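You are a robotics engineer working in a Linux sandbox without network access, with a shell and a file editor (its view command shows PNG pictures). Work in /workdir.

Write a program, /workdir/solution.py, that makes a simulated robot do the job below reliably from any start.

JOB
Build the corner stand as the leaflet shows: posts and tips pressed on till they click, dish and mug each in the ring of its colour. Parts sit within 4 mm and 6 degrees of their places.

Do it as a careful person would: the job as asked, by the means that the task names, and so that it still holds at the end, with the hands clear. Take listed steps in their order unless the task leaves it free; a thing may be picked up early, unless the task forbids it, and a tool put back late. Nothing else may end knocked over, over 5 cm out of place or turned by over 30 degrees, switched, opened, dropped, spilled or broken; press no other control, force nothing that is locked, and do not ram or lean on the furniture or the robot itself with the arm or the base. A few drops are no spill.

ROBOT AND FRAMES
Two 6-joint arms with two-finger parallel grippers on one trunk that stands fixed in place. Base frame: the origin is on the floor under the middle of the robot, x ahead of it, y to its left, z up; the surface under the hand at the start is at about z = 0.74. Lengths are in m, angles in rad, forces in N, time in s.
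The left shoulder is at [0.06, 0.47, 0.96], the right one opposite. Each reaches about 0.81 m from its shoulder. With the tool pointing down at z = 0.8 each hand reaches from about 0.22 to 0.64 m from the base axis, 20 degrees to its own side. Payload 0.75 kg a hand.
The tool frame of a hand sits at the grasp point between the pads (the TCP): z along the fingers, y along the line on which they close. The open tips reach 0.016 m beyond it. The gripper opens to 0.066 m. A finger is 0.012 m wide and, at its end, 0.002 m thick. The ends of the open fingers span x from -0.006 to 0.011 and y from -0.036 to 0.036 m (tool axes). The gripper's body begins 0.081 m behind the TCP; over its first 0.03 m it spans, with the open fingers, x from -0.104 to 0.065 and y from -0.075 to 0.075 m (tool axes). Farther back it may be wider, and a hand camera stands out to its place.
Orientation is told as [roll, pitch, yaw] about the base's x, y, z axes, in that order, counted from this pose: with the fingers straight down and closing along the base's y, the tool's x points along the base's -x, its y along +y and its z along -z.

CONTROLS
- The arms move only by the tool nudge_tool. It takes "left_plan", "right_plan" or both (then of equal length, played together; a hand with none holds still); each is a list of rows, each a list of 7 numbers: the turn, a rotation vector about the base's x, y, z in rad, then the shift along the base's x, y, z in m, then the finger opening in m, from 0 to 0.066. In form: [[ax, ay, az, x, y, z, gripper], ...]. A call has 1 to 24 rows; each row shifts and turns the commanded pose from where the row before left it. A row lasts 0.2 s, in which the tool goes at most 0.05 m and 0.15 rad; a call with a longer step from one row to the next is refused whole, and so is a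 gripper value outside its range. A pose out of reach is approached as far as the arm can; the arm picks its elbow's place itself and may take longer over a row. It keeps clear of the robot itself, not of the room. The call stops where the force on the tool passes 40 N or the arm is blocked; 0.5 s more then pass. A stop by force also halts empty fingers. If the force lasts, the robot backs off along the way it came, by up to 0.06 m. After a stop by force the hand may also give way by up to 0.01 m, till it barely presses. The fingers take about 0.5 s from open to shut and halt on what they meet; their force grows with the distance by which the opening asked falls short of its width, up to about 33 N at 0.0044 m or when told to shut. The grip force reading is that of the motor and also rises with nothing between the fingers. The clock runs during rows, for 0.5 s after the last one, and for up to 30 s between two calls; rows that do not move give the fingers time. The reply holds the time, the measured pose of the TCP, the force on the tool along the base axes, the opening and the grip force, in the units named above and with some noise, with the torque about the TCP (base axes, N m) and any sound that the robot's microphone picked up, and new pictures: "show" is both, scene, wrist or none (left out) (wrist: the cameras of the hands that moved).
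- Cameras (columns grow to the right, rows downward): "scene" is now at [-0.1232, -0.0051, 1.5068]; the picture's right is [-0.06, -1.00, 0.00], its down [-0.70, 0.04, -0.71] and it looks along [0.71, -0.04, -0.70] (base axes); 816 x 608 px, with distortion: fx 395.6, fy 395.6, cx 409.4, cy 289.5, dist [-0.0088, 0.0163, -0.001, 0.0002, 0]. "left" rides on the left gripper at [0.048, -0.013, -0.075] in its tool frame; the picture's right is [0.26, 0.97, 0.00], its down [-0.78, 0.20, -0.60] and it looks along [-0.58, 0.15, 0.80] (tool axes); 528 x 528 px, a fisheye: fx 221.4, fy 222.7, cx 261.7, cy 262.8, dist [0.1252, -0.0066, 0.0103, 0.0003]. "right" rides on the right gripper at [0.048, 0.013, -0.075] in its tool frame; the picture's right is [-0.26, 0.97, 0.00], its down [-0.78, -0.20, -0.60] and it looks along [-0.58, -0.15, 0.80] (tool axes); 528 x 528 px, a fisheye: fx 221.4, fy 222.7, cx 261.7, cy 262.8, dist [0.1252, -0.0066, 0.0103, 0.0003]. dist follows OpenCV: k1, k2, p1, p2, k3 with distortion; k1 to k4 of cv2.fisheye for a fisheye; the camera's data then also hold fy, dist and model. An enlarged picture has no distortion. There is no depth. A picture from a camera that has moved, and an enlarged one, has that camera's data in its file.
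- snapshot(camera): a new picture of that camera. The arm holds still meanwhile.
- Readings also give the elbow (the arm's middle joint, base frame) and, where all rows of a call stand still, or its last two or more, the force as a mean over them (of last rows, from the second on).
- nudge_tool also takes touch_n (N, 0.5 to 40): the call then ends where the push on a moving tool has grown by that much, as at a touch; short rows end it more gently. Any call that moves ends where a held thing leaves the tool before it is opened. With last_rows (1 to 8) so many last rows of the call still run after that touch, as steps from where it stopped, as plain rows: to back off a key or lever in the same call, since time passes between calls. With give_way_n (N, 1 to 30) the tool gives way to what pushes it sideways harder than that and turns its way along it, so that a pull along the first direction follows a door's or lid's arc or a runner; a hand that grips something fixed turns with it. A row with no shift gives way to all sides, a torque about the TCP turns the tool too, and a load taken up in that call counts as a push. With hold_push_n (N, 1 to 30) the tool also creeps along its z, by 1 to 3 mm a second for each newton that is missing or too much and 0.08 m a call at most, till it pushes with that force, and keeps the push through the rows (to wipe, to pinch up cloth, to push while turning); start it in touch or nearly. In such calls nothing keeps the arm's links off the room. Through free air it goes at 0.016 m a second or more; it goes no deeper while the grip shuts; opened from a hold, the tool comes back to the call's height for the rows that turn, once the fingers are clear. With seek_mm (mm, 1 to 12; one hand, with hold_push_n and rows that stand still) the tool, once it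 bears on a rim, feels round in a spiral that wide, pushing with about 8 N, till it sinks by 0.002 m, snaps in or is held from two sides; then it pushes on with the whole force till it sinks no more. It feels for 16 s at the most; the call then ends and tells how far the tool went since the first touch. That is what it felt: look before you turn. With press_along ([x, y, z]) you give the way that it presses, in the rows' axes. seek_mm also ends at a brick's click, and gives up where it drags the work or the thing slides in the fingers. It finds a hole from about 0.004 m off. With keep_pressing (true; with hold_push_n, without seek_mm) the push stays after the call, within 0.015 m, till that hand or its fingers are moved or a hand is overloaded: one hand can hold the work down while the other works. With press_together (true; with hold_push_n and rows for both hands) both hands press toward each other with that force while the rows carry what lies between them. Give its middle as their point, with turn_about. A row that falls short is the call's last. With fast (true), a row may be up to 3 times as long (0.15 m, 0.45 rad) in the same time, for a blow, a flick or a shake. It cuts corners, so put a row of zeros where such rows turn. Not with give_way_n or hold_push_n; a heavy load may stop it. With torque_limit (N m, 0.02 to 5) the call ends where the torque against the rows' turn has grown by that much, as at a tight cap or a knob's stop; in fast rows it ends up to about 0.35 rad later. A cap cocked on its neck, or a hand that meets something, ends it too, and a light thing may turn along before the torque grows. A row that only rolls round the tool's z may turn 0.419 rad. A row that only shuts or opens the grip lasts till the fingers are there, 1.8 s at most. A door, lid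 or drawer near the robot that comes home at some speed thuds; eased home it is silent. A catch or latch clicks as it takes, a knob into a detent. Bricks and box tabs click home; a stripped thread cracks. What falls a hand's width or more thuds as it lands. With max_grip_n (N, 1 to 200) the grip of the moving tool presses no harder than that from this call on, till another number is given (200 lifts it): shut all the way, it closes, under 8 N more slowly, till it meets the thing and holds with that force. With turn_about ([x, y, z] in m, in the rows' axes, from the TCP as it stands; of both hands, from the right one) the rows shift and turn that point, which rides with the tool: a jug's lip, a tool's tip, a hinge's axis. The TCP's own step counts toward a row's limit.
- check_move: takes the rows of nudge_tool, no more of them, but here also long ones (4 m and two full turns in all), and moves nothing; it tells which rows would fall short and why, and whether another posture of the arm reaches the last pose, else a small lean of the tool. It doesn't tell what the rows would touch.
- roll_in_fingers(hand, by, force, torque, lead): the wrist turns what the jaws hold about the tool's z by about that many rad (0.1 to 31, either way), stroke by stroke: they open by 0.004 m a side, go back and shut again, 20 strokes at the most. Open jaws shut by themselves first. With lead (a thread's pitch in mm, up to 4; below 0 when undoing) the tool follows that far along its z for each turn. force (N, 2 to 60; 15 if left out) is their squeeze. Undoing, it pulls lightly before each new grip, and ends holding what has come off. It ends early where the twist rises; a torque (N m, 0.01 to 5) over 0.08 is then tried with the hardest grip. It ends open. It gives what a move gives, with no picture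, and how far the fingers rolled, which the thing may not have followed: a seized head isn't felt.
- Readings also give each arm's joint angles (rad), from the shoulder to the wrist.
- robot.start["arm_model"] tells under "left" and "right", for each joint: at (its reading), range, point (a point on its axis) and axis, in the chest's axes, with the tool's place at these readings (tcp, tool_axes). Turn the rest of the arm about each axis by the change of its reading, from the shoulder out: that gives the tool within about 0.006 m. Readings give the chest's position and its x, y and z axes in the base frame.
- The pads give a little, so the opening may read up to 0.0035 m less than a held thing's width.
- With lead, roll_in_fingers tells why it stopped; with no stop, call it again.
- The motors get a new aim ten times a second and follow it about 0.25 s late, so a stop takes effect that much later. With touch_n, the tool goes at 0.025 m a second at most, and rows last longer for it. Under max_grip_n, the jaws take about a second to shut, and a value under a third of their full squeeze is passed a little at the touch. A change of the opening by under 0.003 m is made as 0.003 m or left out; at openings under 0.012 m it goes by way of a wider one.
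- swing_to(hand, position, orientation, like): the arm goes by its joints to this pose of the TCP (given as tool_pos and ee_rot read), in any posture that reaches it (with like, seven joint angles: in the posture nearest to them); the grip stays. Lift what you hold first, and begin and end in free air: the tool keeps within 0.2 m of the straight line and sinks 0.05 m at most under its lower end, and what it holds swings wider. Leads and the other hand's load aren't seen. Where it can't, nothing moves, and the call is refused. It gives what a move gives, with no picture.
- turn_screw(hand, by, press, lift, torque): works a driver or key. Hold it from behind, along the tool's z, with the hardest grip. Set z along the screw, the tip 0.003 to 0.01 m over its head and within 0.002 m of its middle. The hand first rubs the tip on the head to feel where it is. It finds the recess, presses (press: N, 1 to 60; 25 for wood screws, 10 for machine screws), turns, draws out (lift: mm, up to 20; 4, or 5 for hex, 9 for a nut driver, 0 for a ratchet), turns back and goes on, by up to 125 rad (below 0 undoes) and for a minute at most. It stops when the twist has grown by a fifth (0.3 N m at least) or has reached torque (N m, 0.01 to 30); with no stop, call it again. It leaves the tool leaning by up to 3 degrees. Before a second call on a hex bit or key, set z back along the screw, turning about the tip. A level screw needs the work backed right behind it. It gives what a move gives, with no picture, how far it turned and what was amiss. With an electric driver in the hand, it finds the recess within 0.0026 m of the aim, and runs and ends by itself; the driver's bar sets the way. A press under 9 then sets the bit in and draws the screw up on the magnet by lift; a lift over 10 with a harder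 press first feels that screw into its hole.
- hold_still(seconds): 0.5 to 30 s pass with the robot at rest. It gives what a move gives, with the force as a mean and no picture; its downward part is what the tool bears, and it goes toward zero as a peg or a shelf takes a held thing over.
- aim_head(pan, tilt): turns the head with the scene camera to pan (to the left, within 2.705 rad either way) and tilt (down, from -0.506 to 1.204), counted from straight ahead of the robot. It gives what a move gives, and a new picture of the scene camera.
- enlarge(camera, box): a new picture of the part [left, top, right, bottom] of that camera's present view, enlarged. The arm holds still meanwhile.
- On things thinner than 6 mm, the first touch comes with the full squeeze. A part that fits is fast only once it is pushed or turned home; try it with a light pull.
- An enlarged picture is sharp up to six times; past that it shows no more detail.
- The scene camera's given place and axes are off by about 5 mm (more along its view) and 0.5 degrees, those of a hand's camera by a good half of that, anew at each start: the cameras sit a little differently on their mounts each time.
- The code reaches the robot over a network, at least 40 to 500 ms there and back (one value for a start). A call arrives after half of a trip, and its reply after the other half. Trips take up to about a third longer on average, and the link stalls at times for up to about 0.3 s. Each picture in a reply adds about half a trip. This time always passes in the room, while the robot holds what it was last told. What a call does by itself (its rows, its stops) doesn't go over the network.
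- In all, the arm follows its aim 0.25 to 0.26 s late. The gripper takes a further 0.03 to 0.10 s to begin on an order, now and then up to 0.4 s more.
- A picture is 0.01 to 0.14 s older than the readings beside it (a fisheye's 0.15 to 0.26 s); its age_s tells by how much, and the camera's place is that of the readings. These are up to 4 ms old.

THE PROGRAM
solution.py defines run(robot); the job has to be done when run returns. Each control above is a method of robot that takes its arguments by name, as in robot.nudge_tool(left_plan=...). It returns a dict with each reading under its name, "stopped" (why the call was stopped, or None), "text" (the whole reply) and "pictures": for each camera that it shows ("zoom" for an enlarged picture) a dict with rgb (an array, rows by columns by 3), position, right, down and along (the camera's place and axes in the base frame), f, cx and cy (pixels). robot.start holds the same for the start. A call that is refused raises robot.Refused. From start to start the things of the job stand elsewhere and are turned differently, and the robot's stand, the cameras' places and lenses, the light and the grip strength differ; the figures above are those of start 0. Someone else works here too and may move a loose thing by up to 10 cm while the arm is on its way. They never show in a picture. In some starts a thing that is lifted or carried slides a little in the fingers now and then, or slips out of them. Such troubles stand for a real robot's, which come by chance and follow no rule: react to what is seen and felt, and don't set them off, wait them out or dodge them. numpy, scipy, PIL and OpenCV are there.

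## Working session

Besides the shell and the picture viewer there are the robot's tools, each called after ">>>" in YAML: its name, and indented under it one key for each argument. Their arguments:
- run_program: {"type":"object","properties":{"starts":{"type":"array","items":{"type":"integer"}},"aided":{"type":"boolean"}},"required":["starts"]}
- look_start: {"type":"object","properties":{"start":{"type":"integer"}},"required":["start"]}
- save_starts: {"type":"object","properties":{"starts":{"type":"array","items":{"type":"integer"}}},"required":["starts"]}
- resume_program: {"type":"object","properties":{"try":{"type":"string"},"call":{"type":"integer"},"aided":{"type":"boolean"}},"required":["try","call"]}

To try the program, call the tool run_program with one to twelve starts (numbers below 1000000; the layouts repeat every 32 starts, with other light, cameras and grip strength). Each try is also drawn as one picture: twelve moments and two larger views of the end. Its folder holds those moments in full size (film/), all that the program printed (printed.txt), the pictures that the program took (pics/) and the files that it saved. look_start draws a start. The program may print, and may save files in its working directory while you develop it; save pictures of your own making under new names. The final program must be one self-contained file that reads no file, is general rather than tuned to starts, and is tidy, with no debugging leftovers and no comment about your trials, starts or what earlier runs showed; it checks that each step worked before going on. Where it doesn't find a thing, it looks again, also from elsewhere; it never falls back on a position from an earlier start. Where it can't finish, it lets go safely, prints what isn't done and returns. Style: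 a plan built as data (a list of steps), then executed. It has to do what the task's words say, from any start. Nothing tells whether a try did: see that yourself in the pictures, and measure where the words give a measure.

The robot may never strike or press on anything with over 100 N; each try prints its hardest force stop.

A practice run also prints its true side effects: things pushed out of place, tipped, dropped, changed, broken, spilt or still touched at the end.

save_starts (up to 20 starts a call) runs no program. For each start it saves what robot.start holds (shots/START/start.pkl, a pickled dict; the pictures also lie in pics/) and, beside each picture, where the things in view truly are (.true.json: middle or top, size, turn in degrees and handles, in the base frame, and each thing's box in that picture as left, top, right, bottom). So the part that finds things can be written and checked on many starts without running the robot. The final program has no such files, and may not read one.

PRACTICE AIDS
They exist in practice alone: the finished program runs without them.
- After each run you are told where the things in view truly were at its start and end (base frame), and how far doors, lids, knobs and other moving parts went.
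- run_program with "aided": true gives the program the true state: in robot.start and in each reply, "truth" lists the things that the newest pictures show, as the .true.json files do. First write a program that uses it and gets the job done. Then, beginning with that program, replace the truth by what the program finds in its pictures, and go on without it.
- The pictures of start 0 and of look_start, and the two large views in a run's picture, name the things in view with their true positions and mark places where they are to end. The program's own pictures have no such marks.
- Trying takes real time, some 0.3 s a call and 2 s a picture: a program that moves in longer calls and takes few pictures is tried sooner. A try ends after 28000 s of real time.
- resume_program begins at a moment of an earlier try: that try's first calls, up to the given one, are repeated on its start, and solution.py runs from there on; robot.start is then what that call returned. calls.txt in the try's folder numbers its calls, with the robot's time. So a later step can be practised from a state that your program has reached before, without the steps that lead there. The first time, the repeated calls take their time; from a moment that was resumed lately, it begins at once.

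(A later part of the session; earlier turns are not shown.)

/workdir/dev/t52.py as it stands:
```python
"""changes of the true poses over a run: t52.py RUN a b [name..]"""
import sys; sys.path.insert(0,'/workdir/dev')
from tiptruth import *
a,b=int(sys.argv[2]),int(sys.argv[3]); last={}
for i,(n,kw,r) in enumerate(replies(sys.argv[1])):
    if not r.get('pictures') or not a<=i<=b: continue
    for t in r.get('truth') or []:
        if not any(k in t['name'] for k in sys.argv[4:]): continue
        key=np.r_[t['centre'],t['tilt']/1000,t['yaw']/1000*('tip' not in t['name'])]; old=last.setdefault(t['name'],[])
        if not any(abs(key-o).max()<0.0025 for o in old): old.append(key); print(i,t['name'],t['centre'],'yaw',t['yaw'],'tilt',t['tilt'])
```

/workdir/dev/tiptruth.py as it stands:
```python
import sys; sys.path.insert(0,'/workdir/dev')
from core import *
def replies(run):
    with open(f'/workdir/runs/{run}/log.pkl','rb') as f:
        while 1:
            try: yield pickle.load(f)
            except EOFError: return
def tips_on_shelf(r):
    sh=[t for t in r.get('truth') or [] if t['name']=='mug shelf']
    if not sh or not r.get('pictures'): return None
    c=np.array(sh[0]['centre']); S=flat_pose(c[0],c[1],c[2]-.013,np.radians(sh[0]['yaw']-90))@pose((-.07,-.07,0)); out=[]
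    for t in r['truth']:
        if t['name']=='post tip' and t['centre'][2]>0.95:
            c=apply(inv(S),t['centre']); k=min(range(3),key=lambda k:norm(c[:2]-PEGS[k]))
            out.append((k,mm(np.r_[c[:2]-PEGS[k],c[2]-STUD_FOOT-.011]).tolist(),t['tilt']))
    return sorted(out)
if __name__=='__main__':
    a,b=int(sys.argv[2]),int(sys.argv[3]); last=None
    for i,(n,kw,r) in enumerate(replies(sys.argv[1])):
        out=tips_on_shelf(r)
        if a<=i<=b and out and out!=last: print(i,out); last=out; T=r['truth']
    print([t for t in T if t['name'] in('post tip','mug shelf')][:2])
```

```bash
cd /workdir; cat src/g_routes.py; cat dev/show.py
```

```text
# ----------------------------------------------------------------------------
# Grasps, and routes from where a part is to its seat
# ----------------------------------------------------------------------------

# The ways to hold each round part: the width between the fingers, how far off the axis and how high they hold it,
# how far beyond the TCP, and what that costs.
HOLDS = {"post": [(0.018, 0, 0.068, 0.002, 0.0), (0.018, 0, 0.068, 0.011, 0.5)],
         "tip": [(0.02, 0, 0.016, 0.009, 0.0), (0.02, 0, 0.014, 0.011, 0.5)],
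         "dish": [(0.056, 0, 0.016, 0.009, 0.5), (WALL, 0.0265, 0.016, 0.009, 0.0), (WALL, -0.0265, 0.016, 0.009, 0.0)],
         "mug": [(0.048, 0, 0.052, 0.002, 0.0), (0.048, 0, 0.06, 0.011, 0.8)]}
RELAY_COST = 5.0
JOINT_STRIDES = np.array([0.045, 0.06, 0.1, 0.12, 0.12, 0.12])


class Grasp(NamedTuple):
    tool: np.ndarray    # the tool's pose in the part's frame
    width: np.ndarray   # of the part between the fingers
    cost: np.ndarray


class Route(NamedTuple):
    cost: float
    part: Thing
    arm: Arm
    tool: np.ndarray    # the tool's pose as it takes the part
    width: float
    ghosts: list        # if the part is only set aside: things that it is to keep clear of, though they are not there


def cheapest(routes):
    return min(routes, key=lambda route: route.cost)


def opening_for(width):
    return np.minimum(width + 0.02, OPEN) * (width > 0)


def grasps_of(kind):
    """All the grasps of a part: a round one is held by its sides or its wall, a shelf by its wall."""
    def fingers_at(point, heading, leans, depth, width, costs):
        return pose(point) @ leaning(heading, leans) @ pose((-0.003, 0, -depth)), np.full(len(leans), width), costs

    families = []
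    for width, aside, height, depth, cost in HOLDS.get(kind, ()):
        leans = np.arange(-3.1, 3.15, 0.1) if kind in ("post", "tip") else np.arange(-0.3, 1.0 if aside else 1.5, 0.05)
        costs = cost + np.minimum((leans - 0.35) ** 2, 1.5)
        families.append(fingers_at((0, aside, height), 0, leans, depth, width, costs))
    if kind not in HOLDS:
        leans, wall = np.arange(-0.3, 0.75, 0.1), quadrant(WALL / 2)
        for start, end, share in ((0, 1, 0.42), (0, 1, 0.54), (-1, 0, 0.58), (-1, 0, 0.46), (4, 5, 0.5), (9, 10, 0.5)):
            along = wall[end] - wall[start]
            point = (*wall[start] + share * along, 0.022)
            families += [fingers_at(point, np.arctan2(y, x), leans, 0.009, WALL, (leans - 0.2) ** 2)
                         for x, y in (along, -along)]
    return Grasp(*map(np.concatenate, zip(*families)))


def pushes_on(part):
    """The ways to press on a part's top with the shut fingers leaning so far that the outer side of one lies level."""
    leans, sides = np.array(list(itertools.product((1.04, 1.11, 1.18), (-1, 1)))).T
    backs = FINGER_BACK * np.c_[np.ones(6), -sides, np.ones(6)]
    return Grasp(pose(2 * part.middle) @ leaning(0, leans) @ about(Z, sides * np.pi / 2) @ pose(-backs),
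                 np.zeros(6), 5 * (1.18 - leans))


def same_poses(kind, frame):
    """The poses in which a part looks as it does in this one, and in which the fingers can get round it."""
    return frame @ all_round(1 if kind not in ROUND else 24 if abs(frame[2, 2]) > 0.5 else 2)


def surface_points(solid, spacing):
    points = []
    for a, b, c in solid.corners()[ConvexHull(solid.corners()).simplices]:
        count = int(max(norm(b - a), norm(c - a), norm(c - b)) / spacing * 1.5) + 1
        points += [a + (i * (b - a) + j * (c - a)) / count for i in range(count + 1) for j in range(count + 1 - i)]
    points = np.array(points)
    return np.vstack([solid.corners(), points[np.unique(points // spacing, axis=0, return_index=True)[1]]])


@functools.cache
def hand_points(side):
    """Points on the shut hand, how they move as it opens, and the distance that each is to keep."""
    parts = list(map(surface_points, hand_solids(side, 0), (0.005, 0.005, 0.012, 0.012, 0.02, 0.028, 0.02, 0.014)))
    points = np.vstack(parts)
    parting = np.repeat([-0.5, 0.5, -0.5, 0.5, 0, 0, 0, 0], list(map(len, parts)))
    return points, np.outer(parting, (0, 1, 0)), 0.08 * (FINGER[0][2] - points[:, Z])


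class Terrain:
    """The things as seen from straight above: how high they reach, and how much room there is beside them."""

    CELL, LAYER = 0.0025, 0.003
    CORNER = REACH_LOW - 0.05

    def __init__(self, things):
        marks = map(np.arange, self.CORNER, REACH_HIGH + 0.1, [self.CELL] * 2)
        self.cells = np.stack(np.meshgrid(*marks, indexing="ij"), -1)
        self.height = heights(things, self.cells.reshape(-1, 2))[0].reshape(self.cells.shape[:2])
        levels = np.arange(TABLE_TOP + 1e-4, self.height.max() + self.LAYER, self.LAYER)
        self.beside = np.array([cv2.distanceTransform((self.height < z).astype(np.uint8), cv2.DIST_L2, 5).clip(0, 255)
                                .astype(np.uint8) for z in levels])

    def room_at(self, points):
        """How far each point could be moved sideways before it met something."""
        row, column = np.moveaxis(np.clip((points[..., :2] - self.CORNER) / self.CELL + 0.5, 0,
                                          np.array(self.height.shape) - 1).astype(int), -1, 0)
        layer = np.clip((points[..., Z] - TABLE_TOP) / self.LAYER + 1, 0, len(self.beside) - 1).astype(int)
        above = points[..., Z] > self.height[row, column]
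        return np.where(above, self.beside[layer, row, column] - 0.5, -1) * self.CELL

    def room(self, arm, joints, opening, under=0.001, load=np.zeros((0, 3))):
        """The room round an arm in each posture, with some points that it carries and a gap kept under it all."""
        points, parting, margins = hand_points(arm.side)
        _, _, elbow, wrist, *_ = arm.linkage.frames(joints + arm.error[:6])
        forearm = np.linspace(elbow[:, :3, 3], wrist[:, :3, 3], 12, axis=1)
        tools = arm.true_pose(joints)
        points = np.hstack([apply(tools, points + np.multiply.outer(opening, parting)), apply(tools, load), forearm])
        margins = np.r_[margins, np.zeros(len(load)), np.full(12, 0.05)]
        return (self.room_at(points - np.outer(margins + under, UP)) - margins).min(1)

    def free_spots(self, radius):
        """Places among the things, and so surely over the table, where the floor is level and clear all round."""
        outline = self.cells[self.height > TABLE_TOP + 0.001]
        sides = ConvexHull(outline).equations
        disc = cv2.getStructuringElement(cv2.MORPH_ELLIPSE, (2 * int(radius / self.CELL) + 1,) * 2)
        free = ((cv2.dilate(self.height, disc) - cv2.erode(self.height, disc) < 0.001)
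                & (self.height < TABLE_TOP + 0.007) & (self.cells @ sides[:, :2].T + sides[:, 2] < -0.02).all(-1))
        spots = np.dstack([self.cells, self.height])[free]
        depths = cv2.distanceTransform(free.astype(np.uint8), cv2.DIST_L2, 5)[free]
        chosen = []
        while len(spots):
            chosen.append(spots[depths.argmax()])
            apart = norm(spots - chosen[-1], axis=1) > 0.045
            spots, depths = spots[apart], depths[apart]
        return chosen

    def path(self, arm, goal, opening):
        """Two lists of joint angles: straight up and across at the least safe height, and down to the goal."""
        load = np.zeros((0, 3))
        if arm.held:
            load = apply(inv(arm.pose) @ arm.held.pose, np.vstack([surface_points(s, 0.012) for s in arm.held.solids]))

        def rising(end, rise):
            line = raised(end, np.linspace(0, rise, int(rise / 0.025) + 2))
            return arm.joints_for(line, JOINT_LOW[2]).clip(JOINT_LOW - 0.1, JOINT_HIGH)

        for height in max(arm.pose[2, 3], goal[2, 3]) + np.arange(0, 0.4, 0.025):
            up, down = (rising(end, height - end[2, 3]) for end in (arm.pose, goal))
            across = np.linspace(up[-1], down[-1], int(max(abs(down[-1] - up[-1]) / JOINT_STRIDES)) + 2)
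            legs = np.vstack([up[1:], across[1:]]), down[-2::-1]
            if (self.room(arm, across, opening, 0.025, load).min() > 0.025
                    and abs(np.diff(np.vstack(legs), axis=0)).max() < 0.6):
                return legs
        raise Trouble(f"the {arm.name} arm has no free way")


class Planner:
    """Chooses the arm, the grasp and any stops on the table by which a part gets to its seat."""

    def __init__(self, scene, part, seat, ghosts=(), leniency=0.0):
        self.arms, self.part, self.seats = scene.arms, part, same_poses(part.kind, seat)
        self.grasps, self.ghosts, self.leniency = grasps_of(part.kind), ghosts, leniency
        others = [thing for thing in scene.things if thing is not part]
        self.now = Terrain(others)
        self.later = Terrain([*others, *ghosts]) if ghosts else self.now

    def costs(self, terrain, arm, frames, grasps, leniency):
        """How awkward it is to hold the part in each frame by each grasp; infinite where it can't be done."""
        tools = (frames[:, None] @ grasps.tool).reshape(-1, 4, 4)
        openings = np.tile(opening_for(grasps.width), len(frames))
        wrists = tools[:, :2, 3] - arm.linkage.hand * tools[:, :2, Z]
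        usable = np.flatnonzero((tools[:, 2, Z] < -0.25) & (norm(wrists, axis=1) > WRIST_TO_TRUNK)
                                & (apply(tools, HAND_BULGE)[:, 0, X] > BODY_FRONT))
        costs = np.full(len(tools), np.inf)
        margin = np.array([0.0, 0.02, 0.05, 0.15, 0.08, 0.15]) * (1 - leniency)
        for height in (0.025, 0.0):
            joints = arm.joints_for(raised(tools[usable], height)).reshape(-1, 6)
            within = within_limits(joints, margin)
            usable, joints = usable[within], joints[within]
        for some in np.array_split(np.arange(len(usable)), len(usable) // 300 + 1) if len(usable) else ():
            room = terrain.room(arm, joints[some], openings[usable[some]], 0.001 - 0.002 * leniency)
            _, _, bend, roll, wrist, spin = joints[some].T
            costs[usable[some]] = np.where(
                room < 0.003 - 0.002 * leniency, np.inf,
                (0.006 / room.clip(0.001, 0.02)) ** 2 + (np.maximum(0.95 - bend, 0) / 0.33) ** 2
                + (np.maximum(0.7 - wrist, 0) / 0.35) ** 2 + 0.6 * roll ** 2 + 0.08 * spin ** 2
                + sum(2.5 * np.exp(-(norm(joints[some] - bad, axis=1) / 0.4) ** 2) for bad in arm.bad_postures))
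        return costs.reshape(len(frames), len(grasps.tool))

    def direct(self):
        """For each arm and grasp: the cost of going straight to the seat."""
        return {arm: self.costs(self.later, arm, self.seats, self.grasps, self.leniency).min(0) + self.grasps.cost
                for arm in self.arms}

    def relays(self):
        """Poses in which the part may be put down, the cost of going on from each, and the cost for each arm
        and grasp of going by way of them."""
        kind = self.part.kind
        attitudes = [pose()] if kind in ROUND else list(upright(kind, 12))
        if self.part.pose[2, 2] < 0.5 and kind in LYING_RADIUS:
            attitudes += list(lying(kind, 12))
        spots = np.repeat(self.later.free_spots(0.7 * self.part.size + 0.01), len(attitudes), axis=0)
        if not len(spots):
            raise Trouble(f"there is no room to put the {kind} down")
        stops = [same_poses(kind, pose(spot) @ attitude) for spot, attitude in zip(spots, itertools.cycle(attitudes))]
        sizes = [len(stop) for stop in stops]
        hard_to_see = 1.5 * (kind == "tip") * (spots[:, Z] < TABLE_TOP + 0.002)  # wood on wood
        reach = {arm: np.minimum.reduceat(self.costs(self.later, arm, np.vstack(stops), self.grasps, self.leniency),
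                                          np.cumsum(sizes) - sizes) for arm in self.arms}
        relayed = self.direct
        for _ in range(3):
            rest = RELAY_COST + hard_to_see + np.min([(reach[arm] + np.minimum(self.direct[arm], relayed[arm])).min(1)
                                                      for arm in self.arms], axis=0)
            relayed = {arm: (reach[arm] + rest[:, None]).min(0) + self.grasps.cost for arm in self.arms}
        return np.vstack(stops), np.repeat(rest, sizes), relayed

    def best(self, frame, grasps, onward, terrain):
        """The best of some grasps of the part in a frame, given for each arm and grasp the cost of going on."""
        frames, routes = same_poses(self.part.kind, frame), []
        for arm in self.arms:
            costs = self.costs(terrain, arm, frames, grasps, self.leniency) + onward[arm]
            which, grasp = np.unravel_index(costs.argmin(), costs.shape)
            tool = frames[which] @ grasps.tool[grasp]
            routes.append(Route(costs.min(), self.part, arm, tool, grasps.width[grasp], self.ghosts))
        return cheapest(routes)

    def pick(self, onward, terrain):
        return self.best(self.part.pose, self.grasps, onward, terrain)

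    def push(self):
        pushes = pushes_on(self.part)
        return self.best(self.seats[0], pushes, dict.fromkeys(self.arms, pushes.cost), self.now)

    def straight(self):
        return self.pick(self.direct, self.now)

    def relayed(self):
        return self.pick(self.relays[2], self.now)

    def hemmed_in(self):
        """Whether the part will be hard to take once the ghosts are there."""
        anywhere = dict.fromkeys(self.arms, self.grasps.cost)
        return self.pick(anywhere, self.later).cost > self.pick(anywhere, self.now).cost + RELAY_COST

    def place(self, arm, to_seat):
        """Where a held part is to go next: its pose there and, unless that is its seat, the height to let go at."""
        def costs_at(frames):
            return self.costs(self.later, arm, frames, grasp, 1.0)[:, 0]

        grasp = Grasp((inv(self.part.pose) @ arm.pose)[None], np.array([arm.gap]), 0.0)
        seat_costs = costs_at(self.seats) + (0 if to_seat else np.inf)
        if seat_costs.min() > RELAY_COST + 3:
            stops, rest, _ = self.relays
            for fall in (0.0, 0.008, 0.016, 0.03):
                costs = costs_at(raised(stops, fall)) + np.minimum(rest, 100) + 200 * bool(fall)
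                if costs.min() < seat_costs.min():
                    return stops[costs.argmin()], fall
        if np.isinf(seat_costs.min()):
            raise Trouble(f"there is no place for the {self.part.kind}")
        return self.seats[seat_costs.argmin()], None
import sys,glob,cv2,numpy as np
d=sorted(glob.glob('/workdir/runs/'+sys.argv[1]+'*'))[0]; W=1584; rows=[[]]
sc=float(sys.argv[2])
for i in sys.argv[3:]:
    f=glob.glob(f'{d}/dbg{int(i):03d}_*')[0]; im=cv2.imread(f); im=cv2.resize(im,None,fx=sc,fy=sc,interpolation=cv2.INTER_AREA)
    cv2.putText(im,f.split('/')[-1][3:-4],(4,16),0,0.5,(255,0,255),1,cv2.LINE_AA)
    if sum(r.shape[1] for r in rows[-1])+im.shape[1]>W and rows[-1]: rows.append([])
    rows[-1].append(im)
rows=[np.hstack(r) for r in rows]; W=max(r.shape[1] for r in rows)
cv2.imwrite('/workdir/pics/t.png',np.vstack([np.pad(r,((0,0),(0,W-r.shape[1]),(0,0))) for r in rows]))
```

```bash
cd /workdir; cat src/e_arm.py
```

```text
# ----------------------------------------------------------------------------
# The arms
# ----------------------------------------------------------------------------

OPEN = 0.066
ROW_SHIFT, ROW_TURN, MAX_ROWS = 0.045, 0.135, 24
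FINGERS_DOWN = about(Y, np.pi)

# Waist, shoulder, elbow, forearm roll, wrist and tool roll: all zero with the arm stretched straight ahead.
JOINT_AXES = (Z, Y, Y, X, Y, X)
JOINT_LOW = np.array([-2.0, -2.7, 0.45, -2.9, 0.22, -2.9])
JOINT_HIGH = np.array([2.0, -0.17, 2.7, 2.9, 2.12, 2.9])
SLACK = np.array([1.4, 11.0, 5.0, 2.2, 2.8, 1.8]) * 1e-3  # half of each joint's friction band, rad
STIFFNESS = np.array([76.0, 295.0, 295.0, 62.0, 125.0, 10.0])  # of each joint's motor, N m per rad
OWN_WEIGHT = 8.5  # an arm sags by itself as it would under this many newtons at the TCP


def leaning(heading, lean):
    """The tool's pose with the fingers leaning from straight down toward a heading."""
    return about(Z, heading) @ about(Y, -np.asarray(lean)) @ FINGERS_DOWN


def within_limits(joints, margin):
    return ((joints > JOINT_LOW + margin) & (joints < JOINT_HIGH - margin)).all(-1)


class Linkage:
    """The kinematics of an arm."""

    def __init__(self, model, chest):
        joints = np.array([*np.array(model["point"])[[1, 3, 5]], model["tcp"]]) + chest
        self.shoulder = joints[0]
        self.upper, self.fore, self.hand = norm(np.diff(joints, axis=0), axis=1)

    def frames(self, joints):
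        """The frame at each joint, and last that of the tool."""
        frames = [pose(self.shoulder)]
        for axis, angle, length in zip(JOINT_AXES, joints.T, (0, self.upper, self.fore, 0, 0, self.hand)):
            frames.append(frames[-1] @ about(axis, angle) @ pose((length, 0, 0)))
        return frames[:-1] + [frames[-1] @ about(Y, np.pi / 2)]

    def tool(self, joints):
        return self.frames(joints)[-1]

    def joints(self, tools, least_bend=0.0):
        """The joint angles for poses of the tool; a pose out of reach is drawn in toward the shoulder."""
        x, y, z = (tools[..., :3, 3] - self.hand * tools[..., :3, Z] - self.shoulder).T
        cosine = (x * x + y * y + z * z - self.upper ** 2 - self.fore ** 2) / (2 * self.upper * self.fore)
        waist, bend = np.arctan2(y, x), np.arccos(np.clip(cosine, -1, np.cos(least_bend)))
        pitch = -np.arctan2(z, np.hypot(x, y)) - np.arctan2(np.sin(bend), self.upper / self.fore + np.cos(bend))
        wrist = about(Y, -pitch - bend) @ about(Z, -waist) @ tools @ about(Y, -np.pi / 2)
        return np.stack([waist, pitch, bend, np.arctan2(wrist[..., 1, 0], -wrist[..., 2, 0]),
                         np.arccos(np.clip(wrist[..., 0, 0], -1, 1)),
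                         np.arctan2(wrist[..., 0, 1], wrist[..., 0, 2])], -1)

    def jacobian(self, joints, point=(0, 0, 0)):
        """How a point of the tool moves and turns with each joint."""
        *frames, tool = self.frames(joints)
        axes = np.array([frame[:3, axis] for frame, axis in zip(frames, JOINT_AXES)])
        return np.vstack([np.cross(axes, apply(tool, point) - np.array(frames)[:, :3, 3]).T, axes.T])


class Arm:
    """One arm. Its `pose` is where the tool truly is: the readings, corrected by what the cameras saw."""

    def __init__(self, robot, name):
        self.robot, self.name, self.side = robot, name, 1 if name == "left" else -1
        self.linkage = Linkage(robot.start["arm_model"][name], np.array(robot.start["chest position"]))
        # The errors of the readings: in the joints, in the shoulder's place, in the tool's frame,
        # and one in the tool's frame that wanders as the arm moves.
        self.error, self.wander = np.zeros(21), spread(0.0012, 0.007)
        self.covariance = block_diag(np.diag(np.square([0.025, 0.01, 0.015, 0.06, 0.03, 0.03, 0.008, 0.008, 0.003])),
                                     spread(0.003, 0.012), self.wander)
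        self.hand, self.limbs = (Thing(kind, pose(), hand_solids(self.side, OPEN)) for kind in ("hand", "limbs"))
        self.held, self.clicked, self.joints, self.bad_postures = None, False, np.zeros(6), []
        self.read(robot.start)
        self.camera = Rig(inv(self.pose) @ camera_pose(robot.start["pictures"][name]))
        # The motors' aim lies beyond the joints by the sag, and by the friction band on the side last taken up.
        self.aim, self.slack, self.opening = self.joints, np.zeros(6), OPEN

    @property
    def pose(self):
        return self.hand.pose

    def reading(self, name):
        return np.array(self.reply[f"{self.name}_{name}"], float)

    def listen(self, reply):
        self.clicked |= "snap" in str(reply.get("heard"))

    def read(self, reply):
        self.reply = reply
        self.listen(reply)
        axes = Rotation.from_euler("xyz", self.reading("ee_rot")).as_matrix()
        joints = self.linkage.joints(pose(self.reading("tool_pos"), axes) @ FINGERS_DOWN)
        kept = np.exp(-norm(joints - self.joints))
        fade = np.r_[np.ones(15), np.full(6, kept)]
        self.error, self.covariance = fade * self.error, np.outer(fade, fade) * self.covariance
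        self.covariance[15:, 15:] += (1 - kept ** 2) * self.wander
        self.joints, self.gap = joints, float(self.reading("finger_gap"))
        before, self.hand.pose = self.pose, self.true_pose(joints)
        if self.held:
            self.held.pose = self.pose @ inv(before) @ self.held.pose
        self.hand.reshape(hand_solids(self.side, self.gap))
        self.limbs.reshape(limb_solids([frame[:3, 3] for frame in self.linkage.frames(joints + self.error[:6])[1:4]]))

    def tool_error(self):
        return twisted(pose(), self.error[9:15] + self.error[15:])

    def true_pose(self, joints):
        return pose(self.error[6:9]) @ self.linkage.tool(joints + self.error[:6]) @ self.tool_error()

    def joints_for(self, goals, least_bend=0.0):
        tools = pose(-self.error[6:9]) @ goals @ inv(self.tool_error())
        return self.linkage.joints(tools, least_bend + self.error[2]) - self.error[:6]

    def heading(self, point):
        x, y, _ = point - self.linkage.shoulder
        return np.arctan2(y, x)

    def bringing(self, frame, height):
        """The tool's pose that brings the held part to a height over a frame."""
        return raised(frame, height) @ inv(self.held.pose) @ self.pose

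    def error_slopes(self):
        axes = block_diag(self.pose[:3, :3], self.pose[:3, :3])
        return np.hstack([self.linkage.jacobian(self.joints + self.error[:6]), np.eye(6, 3), axes, axes])

    def doubt(self):
        """The covariance of the tool's true pose."""
        slopes = self.error_slopes()
        return slopes @ self.covariance @ slopes.T + spread(0.0002, 0.001)

    def looseness(self, slide):
        """The covariance of the held thing's pose: it slides most readily down between the pads, and pivots there."""
        axes, lever = self.pose[:3, :3], self.held.place - self.pose[:3, 3]
        carry = np.block([[axes, np.cross(axes.T, lever).T], [np.zeros((3, 3)), axes]])
        play = np.diag(np.square([slide / 2, 0.0007, slide / 2, 0.025, 20 * slide, 0.025]))
        return carry @ play @ carry.T + spread(0, 0, height=slide)

    def learn(self, doubt_left):
        """Takes over a pose of the hand that was found in a picture."""
        slopes, doubt = self.error_slopes(), self.doubt()
        gain = self.covariance @ slopes.T @ inv(doubt)
        for _ in range(3):
            self.error = self.error + gain @ twist_between(self.true_pose(self.joints), self.pose)
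        self.error[15:] += slopes[:, 15:].T @ twist_between(self.true_pose(self.joints), self.pose)
        self.covariance = self.covariance - gain @ (doubt - doubt_left) @ gain.T

    def play(self, aims, free=True):
        """Leads the motors' aim through a list of joint angles; in free air the joints then show where it truly is."""
        rows, before = [], self.joints
        for aim in aims:
            twist = twist_between(self.linkage.tool(self.aim), self.linkage.tool(aim))
            count = int(max(norm(twist[:3]) / ROW_SHIFT, norm(twist[3:]) / ROW_TURN)) + 1
            rows += [[*map(float, np.roll(twist / count, 3)), float(self.opening)]] * count
            self.aim = aim
        for first in range(0, len(rows), MAX_ROWS):
            self.read(self.robot.nudge_tool(**{f"{self.name}_plan": rows[first:first + MAX_ROWS]}))
            stop = self.reply["stopped"] or next((key for key in self.reply if "out of reach" in key), None)
            if stop:
                self.aim, self.slack = self.joints + self.sag(self.joints) + self.strain(), np.zeros(6)
                raise Trouble(f"the {self.name} arm stopped: {stop}")
        if free:
            lag, moved = self.aim - self.joints - self.sag(self.joints), self.joints - before
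            excess = lag - np.where(moved * self.slack > 0.002, self.slack * SLACK, np.clip(lag, -SLACK, SLACK))
            LOG("lag", self, excess)
            self.aim = self.aim - excess * (1.0 if norm(moved) > 0.15 else 0.5)

    def sag(self, joints):
        return OWN_WEIGHT * self.linkage.jacobian(joints)[Z] / STIFFNESS

    def strain(self):
        """How far the motors' aim lies beyond the joints, going by the force that is read."""
        load = np.r_[self.reading("ft_force"), self.reading("torque")]
        return -self.linkage.jacobian(self.joints).T @ load / STIFFNESS

    def aims_along(self, path):
        """The aims that lead through a list of joint angles, with each joint's friction band taken up."""
        aims = []
        for joints, target in zip([self.joints, *path], path):
            self.slack = np.where(abs(target - joints) > 2e-4, np.sign(target - joints), self.slack)
            aims.append(target + self.sag(target) + self.slack * SLACK)
        return aims

    def follow(self, path, free=True):
        """Goes through a list of joint angles and comes to rest gently."""
        *path, last, end = [self.joints, *path]
        self.play(self.aims_along([*path, last, *easing(last, end)][1:]), free)

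    def move(self, goal, stride=0.02, free=True):
        """Goes to a true pose along a straight line."""
        twist = twist_between(self.pose, goal)
        count = int(max(norm(twist[:3]) / stride, norm(twist[3:]) / 0.08)) + 1
        line = np.array([twisted(self.pose, twist * k / count) for k in range(1, count + 1)])
        path = self.joints_for(line, JOINT_LOW[2] - 0.05)
        if abs(np.diff([self.joints, *path], axis=0)).max() > 0.8:
            raise Trouble(f"the {self.name} wrist cannot follow a straight line here")
        self.follow(path, free)

    def settle(self, goal, point, across=0.0007, angle=0.025, tries=4):
        """Brings a point of the tool to where it would be at the goal, as nearly as a few small steps can."""
        tolerance = np.array([across, across, 0.002, angle, angle, angle])
        for _ in range(tries):
            miss = twist_between(self.pose @ pose(point), goal @ pose(point))
            if norm(miss[:2]) < across and (abs(miss) < tolerance).all():
                return
            jacobian = self.linkage.jacobian(self.joints + self.error[:6], point)
            step = self.least_step(jacobian / tolerance[:, None], miss / tolerance)
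            self.play(easing(self.aim, np.where(step == 0, self.aim, self.aims_along([self.joints + step])[0])))

    def least_step(self, jacobian, miss):
        """The joints' step for a small miss; a joint turns back through its friction band only if it must."""
        choices = []
        for still in itertools.product((False, True), repeat=2):
            moving, step = ~np.array([False, *still, False, False, False]), np.zeros(6)
            step[moving] = np.linalg.lstsq(jacobian[:, moving], miss, rcond=None)[0]
            scatter = moving * (0.0003 + 0.15 * abs(step) + 0.1 * SLACK * abs(np.sign(step) - self.slack))
            choices.append((norm(jacobian @ step - miss) ** 2 + norm(jacobian * scatter) ** 2, step))
        return min(choices, key=lambda choice: choice[0])[1]

    def press(self, goal, point, forces, least=0.0):
        """Presses down at a point of the tool with one force after the other, keeping it straight over the goal.

        It ends early after a click, once the least force is reached, or where the tool sinks well below the goal.
        """
        def held():
            return self.joints_for(raised(goal, self.pose[2, 3] - goal[2, 3]))

        trim = np.zeros(6)
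        for force in forces:
            levers = -self.linkage.jacobian(self.joints + self.error[:6], point)[Z]
            self.slack = np.clip(levers / 0.05, -1, 1) * (force > 0)
            aim = held() + self.slack * SLACK + trim + (force - OWN_WEIGHT) * levers / STIFFNESS
            self.play(np.linspace(self.aim, aim, 4)[1:], free=False)
            LOG("press", self, force, goal)
            if (self.clicked and force >= least) or self.pose[2, 3] < goal[2, 3] - 0.007:
                return
            trim += 0.5 * (held() - self.joints)

    def grip(self, opening):
        self.opening = opening
        self.rest()

    def rest(self):
        self.play([self.aim], free=False)


def easing(start, end):
    return [start + share * (end - start) for share in (0.6, 0.9, 1.0)]
```

```bash
cd /workdir; python3 dev/show.py 048_start4018 0.5 21 22 23 24 25 26; python3 dev/t52.py 048_start4018 147 215 post base 2>&1 | tail -40
```

```text
158 marble stand base [0.499, -0.002, 0.756] yaw -89.0 tilt 0
158 bamboo post [0.556, -0.054, 0.807] yaw -148.0 tilt 0
158 bamboo post [0.554, 0.055, 0.807] yaw -134.0 tilt 0
158 bamboo post [0.445, 0.053, 0.808] yaw -150.0 tilt 0
158 bamboo post [0.464, -0.205, 0.792] yaw -90.0 tilt 0
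158 bamboo post [0.464, -0.26, 0.792] yaw -90.0 tilt 0
158 bamboo post [0.464, -0.315, 0.792] yaw -90.0 tilt 0
158 post tip [0.499, -0.142, 0.751] yaw -61.0 tilt 0
158 post tip [0.435, -0.14, 0.751] yaw 169.0 tilt 0
158 post tip [0.427, -0.201, 0.756] yaw 35.0 tilt 0
167 black post tray [0.494, -0.26, 0.747] yaw -90.0 tilt 0
181 bamboo post [0.442, 0.063, 0.809] yaw -152.0 tilt 13
181 bamboo post [0.448, 0.049, 0.852] yaw 18.0 tilt 7
188 bamboo post [0.441, 0.064, 0.809] yaw -148.0 tilt 15
188 bamboo post [0.451, 0.047, 0.839] yaw 20.0 tilt 9
193 bamboo post [0.454, 0.044, 0.829] yaw 20.0 tilt 10
204 marble stand base [0.492, 0.004, 0.756] yaw -95.0 tilt 0
204 bamboo post [0.543, -0.053, 0.807] yaw -153.0 tilt 0
204 bamboo post [0.553, 0.055, 0.807] yaw -139.0 tilt 0
204 bamboo post [0.439, 0.078, 0.809] yaw -151.0 tilt 19
204 bamboo post [0.439, 0.057, 0.808] yaw 31.0 tilt 21
209 bamboo post [0.431, 0.061, 0.834] yaw 28.0 tilt 4
```

View /workdir/pics/t.png

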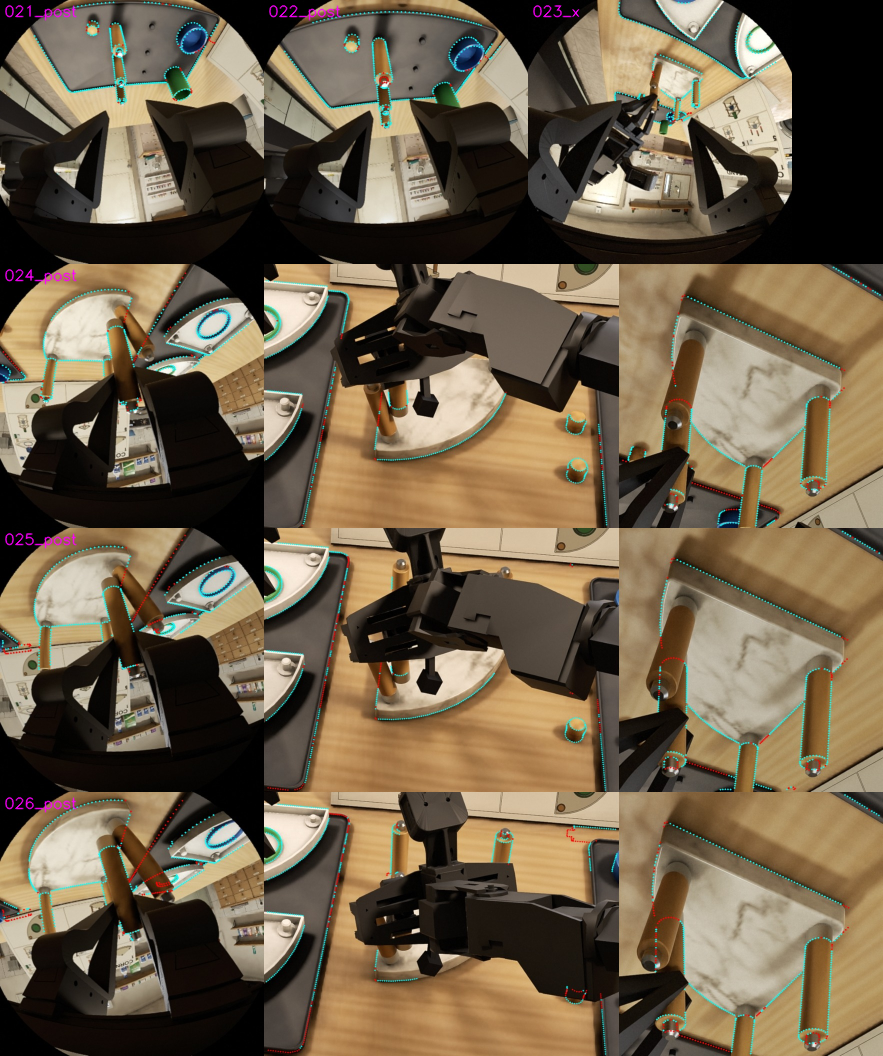

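```bash
cd /workdir; for s in 4004 4021; do echo == $s; grep -v LAG runs/048_start$s/dev.log | grep -v -E "press |hover|grasp miss|  down |heard snap" | cut -c1-190 | awk '/DROP/{f=1} f' | grep -v "look#" | head -60; done
```

```text
== 4004
140  522 DROP post [ 0.428 -0.002  0.804]
142  527 PRINT Trouble: test drop of the post
153  550 found post 0.91 [ 0.429 -0.004  0.792] axis [0. 0. 1.] [13.6 -0.4 -0. ]
153  552 ROUTE post on the x left cost 0.4 lean 0.40 w18 [ 0.429 -0.004  0.745] [-0.83 -0.55  0.95 -0.35  0.93  0.95]
166  585  deliver seat [0.52  0.138 0.76 ] gap 16.5 [-0.69 -0.72  1.22  0.23  0.76 -0.58]
204  689 ROUTE post on the x left cost 1.7 lean 0.70 w18 [ 0.494 -0.06   0.745] [-0.8  -0.39  0.74 -0.55  0.69  0.88]
217  715  deliver seat [0.407 0.244 0.76 ] gap 16.5 [-0.8  -0.67  1.25  0.44  1.58 -2.5 ]
261  853  PUSH post left cost 0.5 lean 1.18 [-0.93 -0.53  1.16  0.79  1.87 -0.84]
281  897 ROUTE soap shelf on the x left cost 0.2 lean 0.00 w3 [0.45  0.468 0.745] [-0.37 -1.    1.92 -0.02  0.69  0.13]
292  927  deliver seat [0.531 0.262 0.845] gap 2.2 [-0.68 -0.68  0.93 -0.02  1.36 -0.21]
293  933 DROP soap shelf [0.511 0.364 0.896]
295  936 PRINT Trouble: test drop of the soap shelf
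306  954 follow base (0.01,) 0.69770736 0.79460543 [-0.002   0.0005  0.     -0.      0.      0.0119]
368 1304 PRINT Trouble: no loose soap shelf is to be seen
440 1670 PRINT Trouble: no loose soap shelf is to be seen
512 2060 PRINT Trouble: no loose soap shelf is to be seen
584 2419 PRINT Trouble: no loose soap shelf is to be seen
656 2735 PRINT Trouble: no loose soap shelf is to be seen
728 3138 PRINT Trouble: no loose soap shelf is to be seen
744 3188 PRINT Not done: soap shelf on the base, dish on the soap shelf, post on the soap shelf, post on the soap shelf, post on the soap shelf, mug shelf on the soap shelf, tip on the mug s
744 3188 end
== 4021
109  455 DROP post [ 0.467 -0.025  0.799]
111  458 PRINT Trouble: test drop of the post
122  482 found post 0.23 [0.51  0.204 0.787] axis [-0. -0.  1.] [ 25.9  30.9 -20. ]
122  510 found post 0.70 [0.418 0.018 0.748] axis [-0.7  0.7 -0. ] [-3.6  0.4 -1.3]
122  511 ROUTE post on the x right cost 3.4 lean 0.80 w18 [ 0.486 -0.153  0.745] [ 0.38 -0.73  1.48  1.09  0.84 -1.93]
135  562  deliver seat [0.534 0.081 0.76 ] gap 16.4 [ 0.85 -0.38  0.72  0.14  0.42 -0.18]
175  677 ROUTE post on the x right cost 1.6 lean 0.70 w18 [ 0.486 -0.208  0.745] [ 0.29 -0.7   1.37  0.81  1.05 -1.98]
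187  704  deliver seat [0.389 0.135 0.76 ] gap 16.5 [ 1.05 -0.45  0.83  0.18  0.5  -0.25]
227  826  PUSH post left cost 0.7 lean 1.18 [-1.16 -0.43  0.95  0.96  1.77 -0.71]
251  891 ROUTE post(aside) on the x left cost 9.8 lean 0.29 w18 [ 0.451 -0.016  0.748] [-0.93 -0.58  1.2   0.06  0.64 -0.15]
256  906 ways [0.58 0.49]
260  914 ways [0.25 0.37]
260  914 PRINT Trouble: the left camera does not show the post where expected
270  940 found post 0.24 [0.51  0.204 0.787] axis [-0. -0.  1.] [ 25.7  31.2 -20. ]
270  971 found post 0.72 [0.419 0.018 0.746] axis [-0.7  0.7 -0. ] [-2.6  0.1 -2.8]
270  973 ROUTE post(aside) on the x left cost 11.2 lean 0.04 w18 [ 0.452 -0.016  0.746] [-0.91 -0.37  0.75 -0.03  1.19 -0.08]
276 1009 ways [0.55 0.52]
280 1018 ways [0.34 0.45]
280 1020 PRINT Trouble: the left camera does not show the post where expected
290 1077 found post 0.60 [ 0.637 -0.1    0.749] axis [-0.  1.  0.] [ 108.2 -173.5  -58. ]
290 1077 ROUTE soap shelf on the x left cost 0.4 lean 0.10 w3 [0.419 0.393 0.745] [-0.26 -1.03  1.99 -0.03  0.69 -0.21]
301 1121  deliver seat [0.495 0.199 0.845] gap 2.2 [-0.64 -0.8   1.15 -0.09  1.25 -1.03]
325 1186 ROUTE dish on the x right cost 1.6 lean 0.75 w3 [ 0.569 -0.11   0.745] [ 0.82 -0.42  1.02 -0.99  0.65  1.56]
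341 1221  deliver seat [0.464 0.113 0.859] gap 5.0 [ 0.96 -0.5   0.76  0.28  0.59 -0.39]
366 1287 ROUTE post on the x left cost 2.8 lean 0.80 w18 [ 0.421 -0.154  0.745] [-1.07 -0.28  0.58  0.02  0.46 -0.03]
385 1325  deliver seat [0.489 0.18  0.862] gap 16.4 [-0.34 -0.78  1.12 -0.81  1.33  1.83]
430 1444 ROUTE post on the x right cost 2.1 lean 0.90 w18 [ 0.421 -0.209  0.745] [ 0.35 -0.49  1.07  0.63  1.65 -2.39]
444 1474  deliver seat [0.534 0.081 0.862] gap 16.5 [ 0.84 -0.51  0.68  0.15  0.51 -0.16]
485 1591 ROUTE mug(aside) on the x right cost 5.5 lean 0.30 w48 [ 0.552 -0.188  0.745] [ 0.52 -0.65  1.18 -0.03  0.74  0.06]
499 1628  deliver stop [0.298 0.02  0.74 ] gap 46.3 [ 1.11 -0.7   1.31  0.06  0.67 -0.2 ]
513 1681 PRINT Trouble: no arm can take a post to its seat
523 1742 found post 0.62 [0.423 0.027 0.749] axis [ 0.7 -0.8 -0. ] [1.  9.5 0.3]
523 1744 ROUTE post on the x right cost 5.6 lean 0.58 w18 [0.392 0.063 0.75 ] [ 0.72 -0.19  0.51  0.59  1.27 -1.71]
529 1784 ways [0.67 0.68]
533 1793 ways [0.67 0.71]
542 1812  deliver seat [0.39  0.135 0.862] gap 16.5 [ 1.27 -0.56  0.84 -1.05  0.78 -1.7 ]
648 2143 PRINT Trouble: the post does not go down onto its seat
661 2210  deliver seat [0.39  0.135 0.862] gap 16.5 [ 0.94 -0.65  0.99  0.94  0.56  1.98]
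770 2511 PRINT Trouble: the post does not go down onto its seat
783 2567  deliver seat [0.389 0.135 0.862] gap 16.5 [ 0.88 -0.53  0.78  0.97  0.85  1.82]
892 2884 PRINT Trouble: the post does not go down onto its seat
905 2953  deliver stop [ 0.355 -0.015  0.74 ] gap 16.5 [ 0.67 -0.44  1.05  1.01  1.32  1.05]
920 3013 ROUTE post on the x left cost 0.2 lean 0.30 w18 [ 0.356 -0.014  0.74 ] [-1.04 -0.63  1.11 -0.    0.78  0.01]
935 3056  deliver seat [0.389 0.134 0.862] gap 16.5 [-0.8  -1.11  1.49 -0.04  0.89  0.1 ]
1048 3415 PRINT Trouble: the post does not go down onto its seat
1061 3473  deliver stop [0.668 0.302 0.74 ] gap 16.5 [-0.34 -0.54  0.99  0.3   0.62 -0.53]
1083 3531 PRINT Not done: post on the soap shelf, mug shelf on the soap shelf, tip on the mug shelf, tip on the mug shelf, tip on the mug shelf, mug on the mug shelf
1083 3531 end
```

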